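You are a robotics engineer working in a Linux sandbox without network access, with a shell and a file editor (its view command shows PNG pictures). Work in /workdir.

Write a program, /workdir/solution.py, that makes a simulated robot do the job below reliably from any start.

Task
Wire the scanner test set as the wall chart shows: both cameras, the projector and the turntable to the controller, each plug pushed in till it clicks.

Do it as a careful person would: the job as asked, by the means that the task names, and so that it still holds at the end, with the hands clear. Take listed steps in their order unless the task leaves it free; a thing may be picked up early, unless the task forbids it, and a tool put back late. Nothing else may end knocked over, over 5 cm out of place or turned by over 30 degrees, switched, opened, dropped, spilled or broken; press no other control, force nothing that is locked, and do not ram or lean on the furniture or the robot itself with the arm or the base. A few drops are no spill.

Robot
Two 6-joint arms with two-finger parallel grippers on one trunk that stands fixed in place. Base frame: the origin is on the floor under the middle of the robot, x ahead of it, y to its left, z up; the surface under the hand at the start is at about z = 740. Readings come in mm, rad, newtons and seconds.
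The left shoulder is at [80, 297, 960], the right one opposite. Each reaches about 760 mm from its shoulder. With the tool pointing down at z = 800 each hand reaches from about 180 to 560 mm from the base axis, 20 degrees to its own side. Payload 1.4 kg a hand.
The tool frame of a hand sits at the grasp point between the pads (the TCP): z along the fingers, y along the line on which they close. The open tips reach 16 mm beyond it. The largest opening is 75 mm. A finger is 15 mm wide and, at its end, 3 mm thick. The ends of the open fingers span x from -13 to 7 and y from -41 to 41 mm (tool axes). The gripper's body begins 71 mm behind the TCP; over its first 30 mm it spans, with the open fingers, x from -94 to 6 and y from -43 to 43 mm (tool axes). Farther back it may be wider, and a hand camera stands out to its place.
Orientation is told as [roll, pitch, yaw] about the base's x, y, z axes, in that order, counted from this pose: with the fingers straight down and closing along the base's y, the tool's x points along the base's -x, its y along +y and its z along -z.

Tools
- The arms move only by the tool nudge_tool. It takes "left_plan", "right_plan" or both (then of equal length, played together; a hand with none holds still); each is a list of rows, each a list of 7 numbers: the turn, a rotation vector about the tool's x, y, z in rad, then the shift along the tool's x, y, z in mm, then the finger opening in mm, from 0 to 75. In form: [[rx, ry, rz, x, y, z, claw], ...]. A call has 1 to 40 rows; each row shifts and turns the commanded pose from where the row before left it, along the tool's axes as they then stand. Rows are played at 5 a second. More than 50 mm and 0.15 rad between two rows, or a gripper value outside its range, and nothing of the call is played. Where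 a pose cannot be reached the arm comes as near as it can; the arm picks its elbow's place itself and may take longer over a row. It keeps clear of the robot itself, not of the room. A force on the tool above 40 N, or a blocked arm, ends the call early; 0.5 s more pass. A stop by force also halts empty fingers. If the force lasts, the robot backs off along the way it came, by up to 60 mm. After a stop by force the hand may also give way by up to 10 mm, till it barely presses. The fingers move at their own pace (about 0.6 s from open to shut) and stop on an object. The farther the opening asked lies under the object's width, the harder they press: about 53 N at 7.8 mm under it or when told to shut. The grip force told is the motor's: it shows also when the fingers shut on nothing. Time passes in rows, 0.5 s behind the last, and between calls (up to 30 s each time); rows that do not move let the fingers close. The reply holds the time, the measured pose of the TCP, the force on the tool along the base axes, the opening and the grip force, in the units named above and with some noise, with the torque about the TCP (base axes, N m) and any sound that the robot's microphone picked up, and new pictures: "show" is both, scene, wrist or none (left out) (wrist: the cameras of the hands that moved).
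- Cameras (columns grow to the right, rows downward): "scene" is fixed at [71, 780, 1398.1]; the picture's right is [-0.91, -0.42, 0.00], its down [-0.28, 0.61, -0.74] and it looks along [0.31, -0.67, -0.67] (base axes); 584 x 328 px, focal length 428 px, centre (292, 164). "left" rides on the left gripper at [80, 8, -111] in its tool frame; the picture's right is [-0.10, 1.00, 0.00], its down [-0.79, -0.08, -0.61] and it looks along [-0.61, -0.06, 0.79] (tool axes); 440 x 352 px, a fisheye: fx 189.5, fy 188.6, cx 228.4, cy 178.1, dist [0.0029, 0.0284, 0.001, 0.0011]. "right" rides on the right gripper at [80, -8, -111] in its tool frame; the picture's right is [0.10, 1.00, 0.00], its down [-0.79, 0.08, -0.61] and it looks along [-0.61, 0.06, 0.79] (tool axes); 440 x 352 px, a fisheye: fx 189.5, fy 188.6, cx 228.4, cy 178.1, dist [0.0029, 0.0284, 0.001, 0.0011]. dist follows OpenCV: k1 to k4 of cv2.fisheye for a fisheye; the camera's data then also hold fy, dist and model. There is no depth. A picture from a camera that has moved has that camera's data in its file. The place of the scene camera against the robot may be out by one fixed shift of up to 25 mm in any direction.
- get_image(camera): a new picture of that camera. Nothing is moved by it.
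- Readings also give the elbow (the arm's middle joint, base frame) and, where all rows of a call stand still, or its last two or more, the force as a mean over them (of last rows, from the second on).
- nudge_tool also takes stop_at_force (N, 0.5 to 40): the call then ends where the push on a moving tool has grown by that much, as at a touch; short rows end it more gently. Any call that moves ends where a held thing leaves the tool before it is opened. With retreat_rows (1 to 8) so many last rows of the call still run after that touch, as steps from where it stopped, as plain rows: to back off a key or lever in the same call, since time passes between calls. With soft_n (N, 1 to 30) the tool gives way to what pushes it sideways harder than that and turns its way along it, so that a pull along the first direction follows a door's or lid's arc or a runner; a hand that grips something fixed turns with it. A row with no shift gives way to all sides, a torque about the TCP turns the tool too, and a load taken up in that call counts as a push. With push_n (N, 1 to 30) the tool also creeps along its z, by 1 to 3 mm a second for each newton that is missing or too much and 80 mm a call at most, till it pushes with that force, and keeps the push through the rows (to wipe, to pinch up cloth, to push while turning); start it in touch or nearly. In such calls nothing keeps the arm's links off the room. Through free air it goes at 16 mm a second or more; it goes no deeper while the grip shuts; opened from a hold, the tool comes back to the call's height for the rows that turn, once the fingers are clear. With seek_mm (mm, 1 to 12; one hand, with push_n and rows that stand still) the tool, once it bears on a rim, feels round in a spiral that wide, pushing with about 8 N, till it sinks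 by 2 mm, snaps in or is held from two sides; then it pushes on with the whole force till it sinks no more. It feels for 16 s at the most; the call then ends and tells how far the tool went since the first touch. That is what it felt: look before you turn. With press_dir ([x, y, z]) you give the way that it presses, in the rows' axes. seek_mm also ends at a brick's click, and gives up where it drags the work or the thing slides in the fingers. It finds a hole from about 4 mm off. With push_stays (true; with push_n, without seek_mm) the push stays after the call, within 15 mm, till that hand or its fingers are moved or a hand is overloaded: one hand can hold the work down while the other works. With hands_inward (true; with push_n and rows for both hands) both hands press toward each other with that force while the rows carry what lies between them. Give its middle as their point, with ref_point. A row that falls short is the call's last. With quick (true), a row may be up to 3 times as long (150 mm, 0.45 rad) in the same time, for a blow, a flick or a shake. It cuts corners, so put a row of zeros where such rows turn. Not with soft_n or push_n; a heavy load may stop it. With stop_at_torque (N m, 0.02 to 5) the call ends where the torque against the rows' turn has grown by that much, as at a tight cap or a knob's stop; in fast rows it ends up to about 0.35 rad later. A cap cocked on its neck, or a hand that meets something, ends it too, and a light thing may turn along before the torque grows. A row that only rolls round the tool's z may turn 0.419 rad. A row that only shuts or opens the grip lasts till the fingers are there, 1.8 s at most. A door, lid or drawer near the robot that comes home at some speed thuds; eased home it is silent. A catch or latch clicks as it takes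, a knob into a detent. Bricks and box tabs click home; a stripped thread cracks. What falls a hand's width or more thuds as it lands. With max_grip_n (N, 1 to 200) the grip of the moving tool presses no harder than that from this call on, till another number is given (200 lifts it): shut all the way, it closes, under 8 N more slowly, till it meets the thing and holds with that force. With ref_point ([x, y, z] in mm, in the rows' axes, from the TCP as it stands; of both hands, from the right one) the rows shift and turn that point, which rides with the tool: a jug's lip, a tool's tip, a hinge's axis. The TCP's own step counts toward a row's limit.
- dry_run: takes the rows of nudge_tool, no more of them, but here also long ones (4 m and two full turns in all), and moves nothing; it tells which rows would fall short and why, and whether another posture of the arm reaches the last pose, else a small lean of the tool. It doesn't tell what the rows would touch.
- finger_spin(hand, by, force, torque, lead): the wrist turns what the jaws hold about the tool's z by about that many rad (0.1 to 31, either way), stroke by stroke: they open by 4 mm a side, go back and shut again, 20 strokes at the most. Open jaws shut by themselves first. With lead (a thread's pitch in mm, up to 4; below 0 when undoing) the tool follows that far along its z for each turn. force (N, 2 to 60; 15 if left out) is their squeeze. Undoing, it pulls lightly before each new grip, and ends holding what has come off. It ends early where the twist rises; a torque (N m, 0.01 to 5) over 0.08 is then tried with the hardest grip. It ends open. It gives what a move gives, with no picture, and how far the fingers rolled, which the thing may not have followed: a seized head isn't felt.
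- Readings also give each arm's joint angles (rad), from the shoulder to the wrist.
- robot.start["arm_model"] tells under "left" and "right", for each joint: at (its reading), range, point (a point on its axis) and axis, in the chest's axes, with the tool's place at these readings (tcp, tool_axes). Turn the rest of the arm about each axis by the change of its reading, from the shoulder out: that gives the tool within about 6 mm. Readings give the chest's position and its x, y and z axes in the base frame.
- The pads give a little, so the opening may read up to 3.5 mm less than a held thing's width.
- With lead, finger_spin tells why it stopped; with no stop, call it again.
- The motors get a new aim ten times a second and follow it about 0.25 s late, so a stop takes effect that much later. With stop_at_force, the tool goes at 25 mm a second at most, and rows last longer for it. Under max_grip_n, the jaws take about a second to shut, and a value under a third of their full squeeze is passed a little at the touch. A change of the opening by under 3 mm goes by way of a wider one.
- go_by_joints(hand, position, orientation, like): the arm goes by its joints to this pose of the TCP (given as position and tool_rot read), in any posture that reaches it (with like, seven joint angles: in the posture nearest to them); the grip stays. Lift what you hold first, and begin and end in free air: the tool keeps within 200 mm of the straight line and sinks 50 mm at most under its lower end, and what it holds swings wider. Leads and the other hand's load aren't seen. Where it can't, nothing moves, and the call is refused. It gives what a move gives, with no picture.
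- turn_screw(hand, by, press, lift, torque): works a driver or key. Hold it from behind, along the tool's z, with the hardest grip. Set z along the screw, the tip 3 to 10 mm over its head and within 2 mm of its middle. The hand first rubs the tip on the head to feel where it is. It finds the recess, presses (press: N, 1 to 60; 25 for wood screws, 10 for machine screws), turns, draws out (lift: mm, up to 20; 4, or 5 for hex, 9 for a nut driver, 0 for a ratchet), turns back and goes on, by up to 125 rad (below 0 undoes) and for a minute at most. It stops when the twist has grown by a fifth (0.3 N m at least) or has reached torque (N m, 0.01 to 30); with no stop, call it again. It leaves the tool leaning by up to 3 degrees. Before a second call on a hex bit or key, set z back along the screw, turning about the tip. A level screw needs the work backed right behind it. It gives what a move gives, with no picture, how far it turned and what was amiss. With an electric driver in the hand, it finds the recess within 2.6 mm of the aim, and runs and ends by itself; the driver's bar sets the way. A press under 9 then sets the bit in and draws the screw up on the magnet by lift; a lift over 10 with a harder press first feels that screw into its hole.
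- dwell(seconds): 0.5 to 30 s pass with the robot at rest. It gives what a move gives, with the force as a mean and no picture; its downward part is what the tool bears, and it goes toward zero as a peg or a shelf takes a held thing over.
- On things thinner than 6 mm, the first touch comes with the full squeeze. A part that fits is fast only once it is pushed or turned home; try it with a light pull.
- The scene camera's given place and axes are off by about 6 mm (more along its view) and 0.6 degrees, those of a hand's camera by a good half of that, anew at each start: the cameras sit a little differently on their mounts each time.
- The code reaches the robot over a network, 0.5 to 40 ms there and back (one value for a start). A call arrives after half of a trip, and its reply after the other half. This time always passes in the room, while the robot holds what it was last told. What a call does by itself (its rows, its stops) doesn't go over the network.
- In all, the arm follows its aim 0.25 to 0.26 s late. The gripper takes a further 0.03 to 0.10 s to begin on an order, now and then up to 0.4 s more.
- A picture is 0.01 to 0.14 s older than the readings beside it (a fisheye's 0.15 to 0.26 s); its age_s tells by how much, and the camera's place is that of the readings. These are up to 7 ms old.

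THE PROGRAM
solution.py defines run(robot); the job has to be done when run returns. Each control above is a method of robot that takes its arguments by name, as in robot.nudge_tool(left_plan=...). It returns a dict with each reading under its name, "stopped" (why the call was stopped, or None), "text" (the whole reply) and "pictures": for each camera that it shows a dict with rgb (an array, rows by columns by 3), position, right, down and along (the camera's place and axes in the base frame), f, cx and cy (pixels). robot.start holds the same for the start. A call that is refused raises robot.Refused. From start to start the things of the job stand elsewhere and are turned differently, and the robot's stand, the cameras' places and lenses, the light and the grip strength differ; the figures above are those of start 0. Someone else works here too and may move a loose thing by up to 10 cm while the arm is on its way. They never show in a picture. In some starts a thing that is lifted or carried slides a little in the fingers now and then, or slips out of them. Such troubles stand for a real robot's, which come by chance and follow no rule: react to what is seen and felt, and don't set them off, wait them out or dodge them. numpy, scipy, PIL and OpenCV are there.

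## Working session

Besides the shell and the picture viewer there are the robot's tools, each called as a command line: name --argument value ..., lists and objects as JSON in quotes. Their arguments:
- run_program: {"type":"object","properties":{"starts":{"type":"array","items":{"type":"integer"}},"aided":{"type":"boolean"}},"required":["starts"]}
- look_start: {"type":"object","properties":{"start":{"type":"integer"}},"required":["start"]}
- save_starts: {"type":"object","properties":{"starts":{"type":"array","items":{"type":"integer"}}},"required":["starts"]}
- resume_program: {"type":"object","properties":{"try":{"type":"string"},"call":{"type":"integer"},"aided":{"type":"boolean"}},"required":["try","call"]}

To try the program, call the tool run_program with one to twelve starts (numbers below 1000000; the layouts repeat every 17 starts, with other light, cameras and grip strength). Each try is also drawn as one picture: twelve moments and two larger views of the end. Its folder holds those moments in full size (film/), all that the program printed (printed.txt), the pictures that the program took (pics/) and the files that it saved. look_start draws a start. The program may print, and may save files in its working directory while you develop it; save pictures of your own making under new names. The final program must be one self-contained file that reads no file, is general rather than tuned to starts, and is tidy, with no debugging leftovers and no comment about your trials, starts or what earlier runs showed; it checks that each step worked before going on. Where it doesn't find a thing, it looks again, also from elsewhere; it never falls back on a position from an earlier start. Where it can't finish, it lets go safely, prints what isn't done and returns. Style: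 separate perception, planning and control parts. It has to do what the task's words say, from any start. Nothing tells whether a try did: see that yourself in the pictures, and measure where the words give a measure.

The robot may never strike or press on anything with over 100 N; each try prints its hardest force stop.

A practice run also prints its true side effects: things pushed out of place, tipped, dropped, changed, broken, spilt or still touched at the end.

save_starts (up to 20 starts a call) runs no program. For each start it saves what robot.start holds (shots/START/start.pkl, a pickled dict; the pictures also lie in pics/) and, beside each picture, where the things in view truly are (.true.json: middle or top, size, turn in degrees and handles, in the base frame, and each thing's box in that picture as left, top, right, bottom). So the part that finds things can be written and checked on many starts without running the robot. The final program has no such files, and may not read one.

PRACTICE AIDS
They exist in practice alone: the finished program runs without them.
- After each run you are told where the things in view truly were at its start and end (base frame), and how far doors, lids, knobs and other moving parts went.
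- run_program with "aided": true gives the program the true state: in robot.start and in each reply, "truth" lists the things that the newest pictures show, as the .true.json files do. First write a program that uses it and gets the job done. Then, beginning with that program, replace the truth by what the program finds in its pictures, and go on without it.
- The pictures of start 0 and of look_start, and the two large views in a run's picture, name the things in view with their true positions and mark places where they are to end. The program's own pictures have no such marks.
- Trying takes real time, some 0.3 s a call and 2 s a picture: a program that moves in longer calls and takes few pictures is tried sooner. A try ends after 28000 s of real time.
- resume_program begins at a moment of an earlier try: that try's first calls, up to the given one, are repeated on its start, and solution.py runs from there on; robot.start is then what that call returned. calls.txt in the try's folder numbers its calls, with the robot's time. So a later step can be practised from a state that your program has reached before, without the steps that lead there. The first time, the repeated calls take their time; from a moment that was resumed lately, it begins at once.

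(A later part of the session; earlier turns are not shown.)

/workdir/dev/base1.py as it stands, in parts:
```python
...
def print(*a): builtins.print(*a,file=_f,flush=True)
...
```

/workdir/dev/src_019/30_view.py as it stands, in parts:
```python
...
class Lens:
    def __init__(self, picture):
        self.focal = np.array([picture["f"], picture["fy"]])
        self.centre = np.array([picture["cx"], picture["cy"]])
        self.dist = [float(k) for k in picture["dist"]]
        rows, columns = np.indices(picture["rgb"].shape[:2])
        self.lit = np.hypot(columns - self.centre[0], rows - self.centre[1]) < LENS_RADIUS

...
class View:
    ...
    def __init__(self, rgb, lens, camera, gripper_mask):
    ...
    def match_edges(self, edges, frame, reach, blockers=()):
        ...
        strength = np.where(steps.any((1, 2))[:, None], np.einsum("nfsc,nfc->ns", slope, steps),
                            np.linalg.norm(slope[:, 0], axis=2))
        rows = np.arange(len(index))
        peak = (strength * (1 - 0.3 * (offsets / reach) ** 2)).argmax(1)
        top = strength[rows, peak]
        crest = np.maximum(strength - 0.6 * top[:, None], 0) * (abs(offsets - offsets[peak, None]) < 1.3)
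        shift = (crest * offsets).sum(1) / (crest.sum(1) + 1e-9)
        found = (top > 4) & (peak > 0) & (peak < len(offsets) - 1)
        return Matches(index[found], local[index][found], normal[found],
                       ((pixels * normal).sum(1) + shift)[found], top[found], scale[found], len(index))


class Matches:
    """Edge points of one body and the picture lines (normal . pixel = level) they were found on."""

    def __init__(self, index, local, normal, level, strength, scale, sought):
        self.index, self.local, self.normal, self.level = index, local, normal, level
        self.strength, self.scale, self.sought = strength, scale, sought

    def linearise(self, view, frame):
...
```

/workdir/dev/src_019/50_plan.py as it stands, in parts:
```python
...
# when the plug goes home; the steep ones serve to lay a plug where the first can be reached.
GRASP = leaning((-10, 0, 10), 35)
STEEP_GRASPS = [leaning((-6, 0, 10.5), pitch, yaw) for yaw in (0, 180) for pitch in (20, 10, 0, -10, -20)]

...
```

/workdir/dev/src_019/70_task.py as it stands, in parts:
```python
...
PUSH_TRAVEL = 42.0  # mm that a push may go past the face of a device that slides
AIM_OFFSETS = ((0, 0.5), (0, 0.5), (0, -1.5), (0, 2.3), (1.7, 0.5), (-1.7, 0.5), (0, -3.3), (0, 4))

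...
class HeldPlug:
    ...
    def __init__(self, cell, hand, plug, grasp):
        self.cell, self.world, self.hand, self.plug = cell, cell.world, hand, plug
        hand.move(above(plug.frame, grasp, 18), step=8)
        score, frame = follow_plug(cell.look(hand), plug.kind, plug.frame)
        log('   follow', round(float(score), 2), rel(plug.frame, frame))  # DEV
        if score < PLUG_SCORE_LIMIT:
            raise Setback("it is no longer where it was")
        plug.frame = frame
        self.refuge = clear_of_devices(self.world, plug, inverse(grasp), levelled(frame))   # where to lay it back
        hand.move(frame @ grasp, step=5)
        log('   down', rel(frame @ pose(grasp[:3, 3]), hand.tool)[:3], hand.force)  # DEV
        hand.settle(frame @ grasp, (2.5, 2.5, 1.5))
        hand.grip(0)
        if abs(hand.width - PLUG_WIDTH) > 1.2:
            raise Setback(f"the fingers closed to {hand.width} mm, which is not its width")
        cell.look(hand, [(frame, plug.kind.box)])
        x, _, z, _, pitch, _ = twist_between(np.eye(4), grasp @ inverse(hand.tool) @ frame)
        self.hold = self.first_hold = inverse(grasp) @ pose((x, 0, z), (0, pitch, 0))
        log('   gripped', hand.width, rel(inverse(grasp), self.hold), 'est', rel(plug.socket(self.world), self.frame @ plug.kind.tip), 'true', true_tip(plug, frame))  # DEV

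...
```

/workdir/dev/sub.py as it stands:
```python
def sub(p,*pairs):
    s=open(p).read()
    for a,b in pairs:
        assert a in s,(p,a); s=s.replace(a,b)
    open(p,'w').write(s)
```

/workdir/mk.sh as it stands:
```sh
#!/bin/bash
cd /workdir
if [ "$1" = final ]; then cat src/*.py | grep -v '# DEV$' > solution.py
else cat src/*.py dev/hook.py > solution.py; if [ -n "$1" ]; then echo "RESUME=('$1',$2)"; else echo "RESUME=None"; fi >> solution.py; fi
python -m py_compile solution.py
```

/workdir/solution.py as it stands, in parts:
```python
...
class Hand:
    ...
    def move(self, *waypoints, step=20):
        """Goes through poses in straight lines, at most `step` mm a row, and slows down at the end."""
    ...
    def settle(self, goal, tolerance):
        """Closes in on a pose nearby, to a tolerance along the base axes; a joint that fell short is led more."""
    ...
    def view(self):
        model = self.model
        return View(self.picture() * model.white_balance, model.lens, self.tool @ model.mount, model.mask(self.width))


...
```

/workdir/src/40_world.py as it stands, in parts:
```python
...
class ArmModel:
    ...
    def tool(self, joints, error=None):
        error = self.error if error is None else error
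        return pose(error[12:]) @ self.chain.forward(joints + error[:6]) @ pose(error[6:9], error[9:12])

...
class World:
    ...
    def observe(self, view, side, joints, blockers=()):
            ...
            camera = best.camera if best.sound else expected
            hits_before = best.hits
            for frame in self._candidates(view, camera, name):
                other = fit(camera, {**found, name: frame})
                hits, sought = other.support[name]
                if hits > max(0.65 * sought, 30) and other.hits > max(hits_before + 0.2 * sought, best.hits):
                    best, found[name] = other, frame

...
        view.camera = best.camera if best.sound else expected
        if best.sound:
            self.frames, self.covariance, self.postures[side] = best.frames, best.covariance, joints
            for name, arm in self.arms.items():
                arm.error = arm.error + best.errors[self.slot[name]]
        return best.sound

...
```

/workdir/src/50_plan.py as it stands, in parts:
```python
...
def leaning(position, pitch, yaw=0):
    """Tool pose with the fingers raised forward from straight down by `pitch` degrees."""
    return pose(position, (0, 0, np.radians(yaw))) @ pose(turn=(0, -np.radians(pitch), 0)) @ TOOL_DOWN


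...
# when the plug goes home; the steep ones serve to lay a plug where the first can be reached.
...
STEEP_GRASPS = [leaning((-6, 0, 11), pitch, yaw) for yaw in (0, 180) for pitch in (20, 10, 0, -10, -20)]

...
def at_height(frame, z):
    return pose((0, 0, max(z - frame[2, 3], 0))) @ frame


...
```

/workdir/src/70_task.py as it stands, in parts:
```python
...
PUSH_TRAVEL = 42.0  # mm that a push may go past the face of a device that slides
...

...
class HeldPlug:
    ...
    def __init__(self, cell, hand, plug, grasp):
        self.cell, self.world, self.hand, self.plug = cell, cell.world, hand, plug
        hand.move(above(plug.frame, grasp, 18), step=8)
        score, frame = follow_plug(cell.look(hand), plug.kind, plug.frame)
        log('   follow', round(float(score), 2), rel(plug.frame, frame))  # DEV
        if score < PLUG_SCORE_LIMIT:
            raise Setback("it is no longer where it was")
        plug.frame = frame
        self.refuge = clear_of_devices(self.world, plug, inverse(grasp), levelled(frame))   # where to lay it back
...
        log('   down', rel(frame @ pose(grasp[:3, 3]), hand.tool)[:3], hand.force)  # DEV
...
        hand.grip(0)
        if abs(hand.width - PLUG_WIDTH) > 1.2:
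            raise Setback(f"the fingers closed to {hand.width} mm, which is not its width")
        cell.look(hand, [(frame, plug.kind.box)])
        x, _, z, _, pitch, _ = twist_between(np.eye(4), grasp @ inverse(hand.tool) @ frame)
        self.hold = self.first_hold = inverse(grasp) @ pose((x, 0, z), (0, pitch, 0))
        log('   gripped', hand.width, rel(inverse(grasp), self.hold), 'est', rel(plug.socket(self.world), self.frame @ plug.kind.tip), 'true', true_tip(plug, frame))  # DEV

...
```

```bash
cd /workdir && diff -r dev/src_019 src; python - <<'P'
exec(open('dev/sub.py').read())
sub('src/50_plan.py',("GRASP = leaning((-10, 0, 10), 35)","GRASP = leaning((-10, 0, 10.7), 35)"),("leaning((-6, 0, 10.5), pitch, yaw)","leaning((-6, 0, 11), pitch, yaw)"))
sub('src/70_task.py',("AIM_OFFSETS = ((0, 0.5), (0, 0.5), (0, -1.5), (0, 2.3), (1.7, 0.5), (-1.7, 0.5), (0, -3.3), (0, 4))",
"AIM_OFFSETS = ((0, 0), (0, 0), (0, 2), (0, -1.8), (1.7, 0), (-1.7, 0), (0, 3.8), (0, -3.5))   # y, z; try by try"),
('''        hand.move(frame @ grasp, step=5)
''','''        goal = frame @ grasp
        if not hand.move(goal, step=3):
            goal = at_height(goal, hand.tool[2, 3] + 1)     # the fingertips have met the bench
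'''),("hand.settle(frame @ grasp, (2.5, 2.5, 1.5))","hand.settle(goal, (2.5, 2.5, 1.5))"))
sub('src/40_world.py',("        view.fit = best\n","        view.fit = best  # DEV\n"))
P
./mk.sh final; awk 'length>120{print FILENAME": "FNR": "length}' solution.py; python -m pyflakes solution.py 2>&1 | head; python - <<'P'
import re,ast,collections
s=open('/workdir/solution.py').read();t=ast.parse(s)
names=set()
for n in ast.walk(t):
    if isinstance(n,(ast.FunctionDef,ast.ClassDef)): names.add(n.name)
    elif isinstance(n,ast.Name) and isinstance(n.ctx,ast.Store): names.add(n.id)
    elif isinstance(n,ast.Attribute) and isinstance(n.ctx,ast.Store): names.add('.'+n.attr)
loads={n.id for n in ast.walk(t) if isinstance(n,ast.Name) and isinstance(n.ctx,ast.Load)}
attrs={n.attr for n in ast.walk(t) if isinstance(n,ast.Attribute) and isinstance(n.ctx,ast.Load)}
print([n for n in names if (n[1:] not in attrs if n[0]=='.' else n not in loads|attrs)])
for f in ast.walk(t):
    if isinstance(f,ast.FunctionDef):
        L={n.id for n in ast.walk(f) if isinstance(n,ast.Name) and isinstance(n.ctx,ast.Load)}
        S={n.id for n in ast.walk(f) if isinstance(n,ast.Name) and isinstance(n.ctx,ast.Store)}|{a.arg for a in f.args.args}
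        if S-L-{'_','self'}: print(f.name,S-L-{'_','self'})
P
grep -n -E 'DEV|log\(|open\(|truth|pickle' solution.py
```

```text
diff -r dev/src_019/40_world.py src/40_world.py
187,195c187,201
<         """Places where a device may stand: pushed back, or where its colours are seen."""
<         frame = self.frames.get(name, self.DEVICE_ROW)
<         slid = [frame @ pose((way, 0, 0)) for way in (-6, 6, 12, 18, 25) if name in self.frames]
<         for grid in (twist_grid(span(110, 5), span(120 if name in self.frames else 600, 4), yaw=span(15, 15)),
<                      twist_grid(span(8, 2), span(6, 1.5), yaw=span(21, 3))):
<             frames = moved(frame, grid)
<             costs = view.costs(DEVICES[name].patches, inverse(camera) @ frames)
<             frame = frames[costs.argmin()]
<         return [*slid, frame] if costs.min() < UNSEEN_COST else slid
---
>         """Places where a device may stand: pushed back, or where its colours are seen, near by or farther off."""
>         def by_colour(frame, coarse):
>             for grid in (coarse, twist_grid(span(8, 2), span(6, 1.5), yaw=span(21, 3))):
>                 frames = moved(frame, grid)
>                 costs = view.costs(DEVICES[name].patches, inverse(camera) @ frames)
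>                 frame = frames[costs.argmin()]
>             return [frame] if costs.min() < UNSEEN_COST else []
> 
>         if name not in self.frames:
>             return by_colour(self.DEVICE_ROW, twist_grid(span(110, 5), span(600, 4), yaw=span(15, 15)))
>         last = self.frames[name]
>         slides = twist_grid((-6, 6, 12, 18, 25), span(5, 5))
>         return [*(last @ pose(slides[:, :3], slides[:, 1:2] * (0, 0, -2 / DEVICE_DEPTH))),
>                 *by_colour(last, twist_grid(range(-6, 30, 3), span(9, 1.5), yaw=span(9, 3))),
>                 *by_colour(last, twist_grid(span(110, 5), span(120, 4), yaw=span(15, 15)))]
python3.13: No module named pyflakes
['__str__', '_', '__init__', '.strength', '.scale', 'run']
129:DEVICE_HEIGHT, DEVICE_DEPTH, DEVICE_ROUNDING, FOOT_ROUNDING = 80.0, 108.0, 3.0, 1.0
176:        self.box = np.array([[0, -width / 2, 0], [DEVICE_DEPTH, width / 2, DEVICE_HEIGHT]])
188:            edges.add_edge((0, side * half, 5), (0, side * half, DEVICE_HEIGHT - 6), 22, (-1, 0, 0),
189:                           (0, side, 0), DEVICE_ROUNDING, weight=0.6)
217:DEVICES = {device.name: device for device in (
271:    logs = np.log(np.asarray(rgb, np.float32) + 25)
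516:    DEVICE_ROW = pose((500, 0, BENCH_Z))
521:        self.slot.update({name: np.arange(3) + 30 + 3 * k for k, name in enumerate(DEVICES)})
527:        return self.frames[name] @ DEVICES[name].socket(label)
539:        return [(frame, DEVICES[name].box) for name, frame in self.frames.items()]
559:        for name in [*best.lost, *(name for name in DEVICES if name not in best.frames)]:
588:        patches, to_camera = DEVICES["controller"].patches, inverse(camera)
589:        frame = self.DEVICE_ROW
615:                costs = view.costs(DEVICES[name].patches, inverse(camera) @ frames)
620:            return by_colour(self.DEVICE_ROW, twist_grid(span(110, 5), span(600, 4), yaw=span(15, 15)))
623:        return [*(last @ pose(slides[:, :3], slides[:, 1:2] * (0, 0, -2 / DEVICE_DEPTH))),
629:        patches = np.vstack([np.c_[carry(frame, DEVICES[name].patches[:, :3]), DEVICES[name].patches[:, 3:]]
647:                edges, columns = DEVICES[name].edges, np.r_[:6, self.slot[name] - 24]
648:                others = [(frames[other], DEVICES[other].box) for other in frames if other != name]
732:    def in_the_open(places):
741:    spots = spots[in_the_open(spots)]
758:                    if sighting.score > PLUG_SCORE_LIMIT and in_the_open(sighting.frame[None])[0])
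900:        facing = (abs(y) < DEVICES[name].width / 2 + 20) & (z < DEVICE_HEIGHT + 15)
1199:DEVICE_LOOKS = ((350, 130, 190, 45), (390, 300, 130, 45), (340, 40, 170, 40), (320, 220, 240, 45))
1268:            for place in DEVICE_LOOKS:
1279:            missing = [name for name in DEVICES if name not in self.world.frames]
```

```bash
cd /workdir && python - <<'P'
exec(open('dev/sub.py').read())
sub('src/30_view.py',('''        return Matches(index[found], local[index][found], normal[found],
                       ((pixels * normal).sum(1) + shift)[found], top[found], scale[found], len(index))''',
'''        level = (pixels * normal).sum(1) + shift
        return Matches(index[found], local[index][found], normal[found], level[found], len(index))'''),
('''    def __init__(self, index, local, normal, level, strength, scale, sought):
        self.index, self.local, self.normal, self.level = index, local, normal, level
        self.strength, self.scale, self.sought = strength, scale, sought
''','''    def __init__(self, index, local, normal, level, sought):
        self.index, self.local, self.normal, self.level, self.sought = index, local, normal, level, sought
'''))
P
./mk.sh final; ls shots | tr '\n' ' '; ls shots/3/pics; python - <<'P'
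import cv2,numpy as np,glob
T=[]
for k in range(17):
    f=glob.glob(f'/workdir/shots/{k}/pics/*scene.png')
    im=cv2.imread(f[0])[0:230,60:320].copy();cv2.putText(im,str(k),(3,18),0,.6,(0,0,255),2);T.append(im)
T.append(T[0]*0)
cv2.imwrite('/workdir/v/a.png',np.vstack([np.hstack(T[i:i+6]) for i in(0,6,12)]))
P
```

```text
0 1 10 11 12 13 14 15 16 2 3 4 5 6 7 8 9 000_left.json
000_left.png
000_left.true.json
000_right.json
000_right.png
000_right.true.json
000_scene.json
000_scene.png
000_scene.true.json
```

View /workdir/v/a.png

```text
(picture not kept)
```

```bash
cd /workdir && ./mk.sh final && grep -c -E '# DEV|pickle|truth' solution.py; wc -l solution.py; md5sum solution.py; cp solution.py dev/final_a.py
```

```text
0
1579 solution.py
bd0a293abee4548f04912304e4131343  solution.py
```

run_program --starts '[102,103,104,105,106,107,108,109,110,114]'

```text
start 102: the program ran to its end; ended at 414 s after 378 calls; force stops 1, the hardest at 40 N; side effects: none; picture: runs/021_start102/film.png
truly, at the start (base frame, mm): green data lead middle [253.0, 310.0, 743.0]; green data plug middle [355.0, 146.0, 748.0], turned -89.0 degrees; green data plug middle [347.0, 478.0, 748.0], turned -89.0 degrees; grey trigger lead middle [347.0, 279.0, 744.0]; grey trigger plug middle [410.0, 210.0, 748.0], turned -91.0 degrees; grey trigger plug middle [411.0, 346.0, 748.0], turned -91.0 degrees; red drive lead middle [310.0, -44.0, 744.0]; red drive plug middle [371.0, 26.0, 748.0], turned -88.0 degrees; red drive plug middle [375.0, -110.0, 748.0], turned -88.0 degrees; green data lead middle [235.0, -33.0, 743.0]; green data plug middle [370.0, 104.0, 748.0], turned -104.0 degrees; green data plug middle [290.0, -218.0, 748.0], turned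 -104.0 degrees; fringe projector middle [524.0, 327.0, 795.0], turned -96.0 degrees; small turntable middle [525.0, -97.0, 787.0], turned -85.0 degrees; scan controller middle [520.0, 127.0, 784.0], turned -89.0 degrees; red camera middle [511.0, 469.0, 795.0], turned -101.0 degrees
truly, at the end (base frame, mm): green data lead middle [354.0, 324.0, 758.0]; green data plug middle [449.0, 154.0, 780.0], turned -89.0 degrees; green data plug middle [442.0, 482.0, 780.0], turned -101.0 degrees; grey trigger lead middle [384.0, 274.0, 774.0]; grey trigger plug middle [447.0, 210.0, 780.0], turned -88.0 degrees; grey trigger plug middle [452.0, 334.0, 780.0], turned -96.0 degrees; red drive lead middle [392.0, -34.0, 776.0]; red drive plug middle [449.0, 42.0, 780.0], turned -89.0 degrees; red drive plug middle [453.0, -103.0, 780.0], turned -85.0 degrees; green data lead middle [362.0, -73.0, 758.0]; green data plug middle [450.0, 98.0, 780.0], turned -89.0 degrees; green data plug middle [458.0, -240.0, 780.0], turned -89.0 degrees; red camera middle [511.0, 469.0, 795.0], turned -101.0 degrees; fringe projector middle [524.0, 327.0, 795.0], turned -96.0 degrees; black camera middle [529.0, -240.0, 795.0], turned -90.0 degrees; camera lens middle [340.0, -615.0, 765.0], turned -90.0 degrees
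green plug for CAM A on the controller: it slid in the fingers
All eight plugs are home.

start 103: the program ran to its end; ended at 355 s after 316 calls; force stops 0; side effects: none; picture: runs/021_start103/film.png
truly, at the start (base frame, mm): green data lead middle [308.0, 272.0, 743.0]; green data plug middle [402.0, 104.0, 748.0], turned -91.0 degrees; green data plug middle [410.0, 436.0, 748.0], turned -91.0 degrees; grey trigger lead middle [365.0, 215.0, 744.0]; grey trigger plug middle [450.0, 176.0, 748.0], turned -67.0 degrees; grey trigger plug middle [397.0, 302.0, 748.0], turned -67.0 degrees; red drive lead middle [368.0, -68.0, 744.0]; red drive plug middle [448.0, -21.0, 748.0], turned -107.0 degrees; red drive plug middle [408.0, -151.0, 748.0], turned -107.0 degrees; green data lead middle [281.0, -128.0, 743.0]; green data plug middle [336.0, 56.0, 748.0], turned -76.0 degrees; green data plug middle [416.0, -266.0, 748.0], turned -76.0 degrees; fringe projector middle [558.0, 291.0, 795.0], turned -91.0 degrees; small turntable middle [563.0, -126.0, 787.0], turned -89.0 degrees; scan controller middle [568.0, 73.0, 784.0], turned -86.0 degrees; black camera middle [561.0, -249.0, 795.0], turned -93.0 degrees
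truly, at the end (base frame, mm): green data lead middle [399.0, 262.0, 758.0]; green data plug middle [496.0, 96.0, 780.0], turned -86.0 degrees; green data plug middle [486.0, 431.0, 780.0], turned -92.0 degrees; grey trigger lead middle [425.0, 220.0, 774.0]; grey trigger plug middle [490.0, 152.0, 780.0], turned -87.0 degrees; grey trigger plug middle [486.0, 291.0, 780.0], turned -90.0 degrees; red drive lead middle [429.0, -72.0, 774.0]; red drive plug middle [502.0, -16.0, 780.0], turned -87.0 degrees; red drive plug middle [491.0, -127.0, 780.0], turned -88.0 degrees; green data lead middle [382.0, -102.0, 759.0]; green data plug middle [499.0, 40.0, 780.0], turned -86.0 degrees; green data plug middle [490.0, -246.0, 780.0], turned -92.0 degrees; red camera middle [557.0, 429.0, 795.0], turned -92.0 degrees; fringe projector middle [558.0, 291.0, 795.0], turned -91.0 degrees; black camera middle [561.0, -249.0, 795.0], turned -93.0 degrees; camera lens middle [390.0, -665.0, 765.0], turned -90.0 degrees
All eight plugs are home.

start 104: the program ran to its end; ended at 337 s after 302 calls; force stops 0; side effects: none; picture: runs/021_start104/film.png
truly, at the start (base frame, mm): green data lead middle [344.0, 263.0, 743.0]; green data plug middle [430.0, 90.0, 748.0], turned -94.0 degrees; green data plug middle [455.0, 421.0, 748.0], turned -94.0 degrees; grey trigger lead middle [368.0, 186.0, 744.0]; grey trigger plug middle [446.0, 135.0, 748.0], turned -77.0 degrees; grey trigger plug middle [414.0, 267.0, 748.0], turned -77.0 degrees; red drive lead middle [361.0, -68.0, 744.0]; red drive plug middle [441.0, -21.0, 748.0], turned -107.0 degrees; red drive plug middle [403.0, -151.0, 748.0], turned -107.0 degrees; green data lead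 middle [304.0, -129.0, 743.0]; green data plug middle [376.0, 50.0, 748.0], turned -81.0 degrees; green data plug middle [427.0, -278.0, 748.0], turned -81.0 degrees; fringe projector middle [573.0, 283.0, 795.0], turned -89.0 degrees; camera lens middle [390.0, -665.0, 765.0], turned -90.0 degrees; scan controller middle [566.0, 73.0, 784.0], turned -85.0 degrees; red camera middle [572.0, 411.0, 795.0], turned -87.0 degrees
truly, at the end (base frame, mm): green data lead middle [395.0, 246.0, 758.0]; green data plug middle [494.0, 95.0, 780.0], turned -85.0 degrees; green data plug middle [502.0, 407.0, 780.0], turned -87.0 degrees; grey trigger lead middle [430.0, 215.0, 775.0]; grey trigger plug middle [487.0, 151.0, 780.0], turned -85.0 degrees; grey trigger plug middle [500.0, 282.0, 780.0], turned -89.0 degrees; red drive lead middle [440.0, -93.0, 775.0]; red drive plug middle [502.0, -17.0, 780.0], turned -84.0 degrees; red drive plug middle [500.0, -159.0, 780.0], turned -83.0 degrees; green data lead middle [410.0, -134.0, 758.0]; green data plug middle [499.0, 39.0, 780.0], turned -85.0 degrees; green data plug middle [510.0, -302.0, 780.0], turned -91.0 degrees; red camera middle [572.0, 411.0, 795.0], turned -87.0 degrees; fringe projector middle [573.0, 283.0, 795.0], turned -89.0 degrees; black camera middle [581.0, -303.0, 795.0], turned -90.0 degrees; camera lens middle [390.0, -665.0, 765.0], turned -90.0 degrees
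All eight plugs are home.

start 105: the program ran to its end; ended at 352 s after 328 calls; force stops 0; side effects: none; picture: runs/021_start105/film.png
truly, at the start (base frame, mm): green data lead middle [280.0, 108.0, 743.0]; green data plug middle [404.0, -40.0, 748.0], turned -81.0 degrees; green data plug middle [352.0, 288.0, 748.0], turned -81.0 degrees; grey trigger lead middle [297.0, 57.0, 744.0]; grey trigger plug middle [377.0, 9.0, 748.0], turned -73.0 degrees; grey trigger plug middle [340.0, 141.0, 748.0], turned -73.0 degrees; red drive lead middle [345.0, -250.0, 744.0]; red drive plug middle [418.0, -192.0, 748.0], turned -98.0 degrees; red drive plug middle [398.0, -326.0, 748.0], turned -98.0 degrees; green data lead middle [266.0, -307.0, 743.0]; green data plug middle [328.0, -125.0, 748.0], turned -78.0 degrees; green data plug middle [397.0, -450.0, 748.0], turned -78.0 degrees; small turntable middle [513.0, -295.0, 787.0], turned -94.0 degrees; black camera middle [510.0, -436.0, 795.0], turned -97.0 degrees; fringe projector middle [513.0, 147.0, 795.0], turned -82.0 degrees; scan controller middle [529.0, -80.0, 784.0], turned -90.0 degrees
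truly, at the end (base frame, mm): green data lead middle [348.0, 95.0, 758.0]; green data plug middle [458.0, -53.0, 780.0], turned -89.0 degrees; green data plug middle [448.0, 269.0, 780.0], turned -73.0 degrees; grey trigger lead middle [384.0, 64.0, 773.0]; grey trigger plug middle [456.0, 3.0, 780.0], turned -89.0 degrees; grey trigger plug middle [442.0, 137.0, 780.0], turned -82.0 degrees; red drive lead middle [384.0, -223.0, 773.0]; red drive plug middle [457.0, -164.0, 780.0], turned -91.0 degrees; red drive plug middle [441.0, -290.0, 780.0], turned -93.0 degrees; green data lead middle [346.0, -262.0, 758.0]; green data plug middle [458.0, -109.0, 780.0], turned -90.0 degrees; green data plug middle [440.0, -428.0, 780.0], turned -97.0 degrees; black camera middle [510.0, -437.0, 795.0], turned -97.0 degrees; small turntable middle [513.0, -295.0, 787.0], turned -94.0 degrees; red camera middle [515.0, 290.0, 795.0], turned -73.0 degrees; fringe projector middle [513.0, 147.0, 795.0], turned -82.0 degrees
All eight plugs are home.

start 106: the program ran to its end; ended at 348 s after 320 calls; force stops 0; side effects: none; picture: runs/021_start106/film.png
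truly, at the start (base frame, mm): green data lead middle [275.0, 293.0, 743.0]; green data plug middle [393.0, 141.0, 748.0], turned -83.0 degrees; green data plug middle [352.0, 470.0, 748.0], turned -83.0 degrees; grey trigger lead middle [317.0, 279.0, 744.0]; grey trigger plug middle [384.0, 215.0, 748.0], turned -87.0 degrees; grey trigger plug middle [377.0, 351.0, 748.0], turned -87.0 degrees; red drive lead middle [312.0, -71.0, 744.0]; red drive plug middle [363.0, 6.0, 748.0], turned -81.0 degrees; red drive plug middle [386.0, -128.0, 748.0], turned -80.0 degrees; green data lead middle [266.0, -79.0, 743.0]; green data plug middle [390.0, 68.0, 748.0], turned -100.0 degrees; green data plug middle [335.0, -259.0, 748.0], turned -100.0 degrees; fringe projector middle [510.0, 342.0, 795.0], turned -81.0 degrees; scan controller middle [529.0, 120.0, 784.0], turned -90.0 degrees; small turntable middle [522.0, -95.0, 787.0], turned -95.0 degrees; red camera middle [520.0, 492.0, 795.0], turned -86.0 degrees
truly, at the end (base frame, mm): green data lead middle [360.0, 315.0, 758.0]; green data plug middle [459.0, 148.0, 780.0], turned -90.0 degrees; green data plug middle [449.0, 488.0, 780.0], turned -86.0 degrees; grey trigger lead middle [382.0, 260.0, 774.0]; grey trigger plug middle [456.0, 203.0, 780.0], turned -89.0 degrees; grey trigger plug middle [438.0, 330.0, 780.0], turned -81.0 degrees; red drive lead middle [388.0, -24.0, 773.0]; red drive plug middle [457.0, 36.0, 780.0], turned -91.0 degrees; red drive plug middle [450.0, -90.0, 780.0], turned -94.0 degrees; green data lead middle [365.0, -82.0, 757.0]; green data plug middle [459.0, 92.0, 780.0], turned -90.0 degrees; green data plug middle [452.0, -245.0, 780.0], turned -81.0 degrees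; fringe projector middle [510.0, 342.0, 795.0], turned -81.0 degrees; red camera middle [520.0, 492.0, 795.0], turned -86.0 degrees; black camera middle [521.0, -234.0, 795.0], turned -81.0 degrees; camera lens middle [340.0, -615.0, 765.0], turned -90.0 degrees
All eight plugs are home.

start 107: the program ran to its end; ended at 339 s after 301 calls; force stops 0; side effects: none; picture: runs/021_start107/film.png
truly, at the start (base frame, mm): green data lead middle [356.0, 149.0, 743.0]; green data plug middle [475.0, -22.0, 748.0], turned -85.0 degrees; green data plug middle [447.0, 309.0, 748.0], turned -85.0 degrees; grey trigger lead middle [374.0, 66.0, 744.0]; grey trigger plug middle [462.0, 34.0, 748.0], turned -63.0 degrees; grey trigger plug middle [401.0, 155.0, 748.0], turned -63.0 degrees; red drive lead middle [387.0, -193.0, 744.0]; red drive plug middle [441.0, -118.0, 748.0], turned -83.0 degrees; red drive plug middle [459.0, -253.0, 748.0], turned -83.0 degrees; green data lead middle [289.0, -188.0, 743.0]; green data plug middle [391.0, -25.0, 748.0], turned -91.0 degrees; green data plug middle [383.0, -356.0, 748.0], turned -91.0 degrees; fringe projector middle [554.0, 197.0, 795.0], turned -89.0 degrees; scan controller middle [579.0, -30.0, 784.0], turned -90.0 degrees; small turntable middle [574.0, -237.0, 787.0], turned -83.0 degrees; red camera middle [571.0, 334.0, 795.0], turned -81.0 degrees
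truly, at the end (base frame, mm): green data lead middle [397.0, 168.0, 758.0]; green data plug middle [508.0, -2.0, 780.0], turned -90.0 degrees; green data plug middle [502.0, 324.0, 780.0], turned -82.0 degrees; grey trigger lead middle [432.0, 122.0, 775.0]; grey trigger plug middle [506.0, 54.0, 780.0], turned -90.0 degrees; grey trigger plug middle [481.0, 196.0, 780.0], turned -89.0 degrees; red drive lead middle [442.0, -183.0, 775.0]; red drive plug middle [506.0, -114.0, 780.0], turned -90.0 degrees; red drive plug middle [502.0, -247.0, 780.0], turned -83.0 degrees; green data lead middle [400.0, -217.0, 757.0]; green data plug middle [508.0, -58.0, 780.0], turned -90.0 degrees; green data plug middle [490.0, -379.0, 780.0], turned -90.0 degrees; black camera middle [561.0, -379.0, 795.0], turned -90.0 degrees; red camera middle [571.0, 334.0, 795.0], turned -81.0 degrees; small turntable middle [574.0, -237.0, 787.0], turned -83.0 degrees; fringe projector middle [554.0, 197.0, 795.0], turned -89.0 degrees
All eight plugs are home.

start 108: the program ran to its end; ended at 323 s after 294 calls; force stops 0; side effects: none; picture: runs/021_start108/film.png
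truly, at the start (base frame, mm): green data lead middle [307.0, 162.0, 743.0]; green data plug middle [432.0, 15.0, 748.0], turned -80.0 degrees; green data plug middle [375.0, 342.0, 748.0], turned -80.0 degrees; grey trigger lead middle [378.0, 152.0, 744.0]; grey trigger plug middle [432.0, 76.0, 748.0], turned -98.0 degrees; grey trigger plug middle [450.0, 211.0, 748.0], turned -98.0 degrees; red drive lead middle [349.0, -159.0, 745.0]; red drive plug middle [411.0, -89.0, 748.0], turned -89.0 degrees; red drive plug middle [413.0, -226.0, 748.0], turned -88.0 degrees; green data lead middle [344.0, -201.0, 743.0]; green data plug middle [446.0, -38.0, 748.0], turned -91.0 degrees; green data plug middle [437.0, -370.0, 748.0], turned -91.0 degrees; fringe projector middle [559.0, 174.0, 795.0], turned -94.0 degrees; scan controller middle [565.0, -24.0, 784.0], turned -89.0 degrees; small turntable middle [563.0, -251.0, 787.0], turned -102.0 degrees; red camera middle [579.0, 330.0, 795.0], turned -90.0 degrees
truly, at the end (base frame, mm): green data lead middle [404.0, 167.0, 758.0]; green data plug middle [493.0, 3.0, 780.0], turned -89.0 degrees; green data plug middle [509.0, 330.0, 780.0], turned -91.0 degrees; grey trigger lead middle [423.0, 120.0, 774.0]; grey trigger plug middle [490.0, 59.0, 780.0], turned -89.0 degrees; grey trigger plug middle [487.0, 179.0, 780.0], turned -94.0 degrees; red drive lead middle [427.0, -168.0, 773.0]; red drive plug middle [494.0, -109.0, 780.0], turned -90.0 degrees; red drive plug middle [492.0, -237.0, 780.0], turned -101.0 degrees; green data lead middle [406.0, -229.0, 757.0]; green data plug middle [494.0, -53.0, 780.0], turned -88.0 degrees; green data plug middle [498.0, -394.0, 780.0], turned -84.0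 degrees; black camera middle [569.0, -387.0, 795.0], turned -85.0 degrees; red camera middle [579.0, 330.0, 795.0], turned -90.0 degrees; small turntable middle [563.0, -251.0, 787.0], turned -102.0 degrees; fringe projector middle [559.0, 174.0, 795.0], turned -94.0 degrees
All eight plugs are home.

start 109: the program ran to its end; ended at 362 s after 334 calls; force stops 0; side effects: none; picture: runs/021_start109/film.png
truly, at the start (base frame, mm): green data lead middle [236.0, 190.0, 743.0]; green data plug middle [344.0, 30.0, 748.0], turned -87.0 degrees; green data plug middle [324.0, 362.0, 748.0], turned -87.0 degrees; grey trigger lead middle [329.0, 190.0, 744.0]; grey trigger plug middle [357.0, 101.0, 748.0], turned -116.0 degrees; grey trigger plug middle [416.0, 224.0, 748.0], turned -116.0 degrees; red drive lead middle [315.0, -128.0, 744.0]; red drive plug middle [391.0, -76.0, 748.0], turned -103.0 degrees; red drive plug middle [361.0, -208.0, 748.0], turned -103.0 degrees; green data lead middle [294.0, -194.0, 743.0]; green data plug middle [373.0, -18.0, 748.0], turned -83.0 degrees; green data plug middle [410.0, -348.0, 748.0], turned -83.0 degrees; fringe projector middle [523.0, 228.0, 795.0], turned -84.0 degrees; scan controller middle [519.0, 8.0, 784.0], turned -96.0 degrees; small turntable middle [506.0, -199.0, 787.0], turned -86.0 degrees; red camera middle [523.0, 356.0, 795.0], turned -95.0 degrees
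truly, at the end (base frame, mm): green data lead middle [352.0, 211.0, 758.0]; green data plug middle [451.0, 43.0, 780.0], turned -96.0 degrees; green data plug middle [452.0, 363.0, 780.0], turned -96.0 degrees; grey trigger lead middle [386.0, 157.0, 772.0]; grey trigger plug middle [454.0, 97.0, 780.0], turned -92.0 degrees; grey trigger plug middle [451.0, 220.0, 780.0], turned -84.0 degrees; red drive lead middle [374.0, -136.0, 776.0]; red drive plug middle [438.0, -69.0, 780.0], turned -95.0 degrees; red drive plug middle [433.0, -205.0, 780.0], turned -86.0 degrees; green data lead middle [352.0, -167.0, 758.0]; green data plug middle [446.0, -13.0, 780.0], turned -96.0 degrees; green data plug middle [457.0, -325.0, 780.0], turned -88.0 degrees; black camera middle [527.0, -323.0, 795.0], turned -89.0 degrees; red camera middle [523.0, 356.0, 795.0], turned -95.0 degrees; small turntable middle [506.0, -199.0, 787.0], turned -86.0 degrees; fringe projector middle [523.0, 228.0, 795.0], turned -84.0 degrees
All eight plugs are home.

start 110: the program ran to its end; ended at 373 s after 355 calls; force stops 0; side effects: none; picture: runs/021_start110/film.png
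truly, at the start (base frame, mm): green data lead middle [288.0, 277.0, 743.0]; green data plug middle [358.0, 97.0, 748.0], turned -100.0 degrees; green data plug middle [410.0, 426.0, 748.0], turned -99.0 degrees; grey trigger lead middle [397.0, 145.0, 744.0]; grey trigger plug middle [466.0, 81.0, 748.0], turned -86.0 degrees; grey trigger plug middle [456.0, 217.0, 748.0], turned -86.0 degrees; red drive lead middle [391.0, -132.0, 744.0]; red drive plug middle [438.0, -52.0, 748.0], turned -77.0 degrees; red drive plug middle [468.0, -185.0, 748.0], turned -77.0 degrees; green data lead middle [350.0, -152.0, 743.0]; green data plug middle [445.0, 16.0, 748.0], turned -89.0 degrees; green data plug middle [450.0, -316.0, 748.0], turned -89.0 degrees; scan controller middle [572.0, 80.0, 784.0], turned -88.0 degrees; fringe projector middle [570.0, 284.0, 795.0], turned -97.0 degrees; small turntable middle [579.0, -150.0, 787.0], turned -90.0 degrees; black camera middle [558.0, -280.0, 795.0], turned -91.0 degrees
truly, at the end (base frame, mm): green data lead middle [404.0, 265.0, 758.0]; green data plug middle [500.0, 106.0, 780.0], turned -88.0 degrees; green data plug middle [505.0, 437.0, 780.0], turned -83.0 degrees; grey trigger lead middle [436.0, 231.0, 775.0]; grey trigger plug middle [496.0, 162.0, 780.0], turned -88.0 degrees; grey trigger plug middle [501.0, 293.0, 780.0], turned -98.0 degrees; red drive lead middle [443.0, -80.0, 775.0]; red drive plug middle [503.0, -6.0, 780.0], turned -88.0 degrees; red drive plug middle [507.0, -150.0, 780.0], turned -90.0 degrees; green data lead middle [397.0, -114.0, 758.0]; green data plug middle [503.0, 50.0, 780.0], turned -88.0 degrees; green data plug middle [487.0, -279.0, 780.0], turned -91.0 degrees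; red camera middle [575.0, 446.0, 795.0], turned -82.0 degrees; black camera middle [558.0, -280.0, 795.0], turned -91.0 degrees; fringe projector middle [573.0, 284.0, 795.0], turned -98.0 degrees; camera lens middle [390.0, -665.0, 765.0], turned -90.0 degrees
All eight plugs are home.

start 114: the program ran to its end; ended at 367 s after 342 calls; force stops 0; side effects: none; picture: runs/021_start114/film.png
truly, at the start (base frame, mm): green data lead middle [236.0, 211.0, 743.0]; green data plug middle [343.0, 50.0, 748.0], turned -87.0 degrees; green data plug middle [326.0, 382.0, 748.0], turned -87.0 degrees; grey trigger lead middle [315.0, 210.0, 744.0]; grey trigger plug middle [352.0, 125.0, 748.0], turned -109.0 degrees; grey trigger plug middle [398.0, 253.0, 748.0], turned -109.0 degrees; red drive lead middle [322.0, -100.0, 744.0]; red drive plug middle [411.0, -72.0, 748.0], turned -120.0 degrees; red drive plug middle [343.0, -190.0, 748.0], turned -120.0 degrees; green data lead middle [247.0, -172.0, 743.0]; green data plug middle [333.0, 1.0, 748.0], turned -86.0 degrees; green data plug middle [357.0, -330.0, 748.0], turned -86.0 degrees; small turntable middle [502.0, -190.0, 787.0], turned -90.0 degrees; fringe projector middle [520.0, 225.0, 795.0], turned -95.0 degrees; scan controller middle [529.0, 20.0, 784.0], turned -90.0 degrees; red camera middle [522.0, 364.0, 795.0], turned -86.0 degrees
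truly, at the end (base frame, mm): green data lead middle [350.0, 201.0, 758.0]; green data plug middle [458.0, 48.0, 780.0], turned -90.0 degrees; green data plug middle [452.0, 360.0, 780.0], turned -86.0 degrees; grey trigger lead middle [388.0, 169.0, 773.0]; grey trigger plug middle [456.0, 104.0, 779.0], turned -90.0 degrees; grey trigger plug middle [447.0, 232.0, 780.0], turned -95.0 degrees; red drive lead middle [379.0, -124.0, 774.0]; red drive plug middle [457.0, -64.0, 780.0], turned -90.0 degrees; red drive plug middle [430.0, -189.0, 780.0], turned -90.0 degrees; green data lead middle [360.0, -174.0, 757.0]; green data plug middle [458.0, -8.0, 780.0], turned -90.0 degrees; green data plug middle [451.0, -345.0, 780.0], turned -93.0 degrees; black camera middle [521.0, -349.0, 795.0], turned -94.0 degrees; red camera middle [522.0, 364.0, 795.0], turned -86.0 degrees; fringe projector middle [520.0, 225.0, 795.0], turned -95.0 degrees; small turntable middle [502.0, -190.0, 787.0], turned -90.0 degrees
All eight plugs are home.
```

```bash
cd /workdir && ls runs/021_start102 runs/021_start102/film; ls runs/021_start102/pics | wc -l; cat runs/021_start102/printed.txt; grep -i -E 'stop|force' runs/021_start102/calls.txt | head; python - <<'P'
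import cv2,glob,numpy as np
T=[]
for d in sorted(glob.glob('runs/021_*')):
    row=[]
    for s in('left','right'):
        f=sorted(glob.glob(d+f'/pics/*_{s}.png'))[-1]
        im=cv2.imread(f)[::-1,::-1][20:290,20:420].copy();row.append(im)
    im=np.hstack(row);cv2.putText(im,d[-3:],(3,18),0,.6,(0,255,255),2);T.append(im)
cv2.imwrite('v/a.png',np.vstack([np.hstack(T[i:i+2]) for i in range(0,10,2)]))
P
```

```text
runs/021_start102:
calls.txt
film
film.png
pics
printed.txt
solution.py

runs/021_start102/film:
00_0s.png
01_27s.png
02_47s.png
03_73s.png
04_95s.png
05_120s.png
06_143s.png
07_179s.png
08_224s.png
09_280s.png
10_333s.png
11_414s.png
160
green plug for CAM A on the controller: it slid in the fingers
All eight plugs are home.
```

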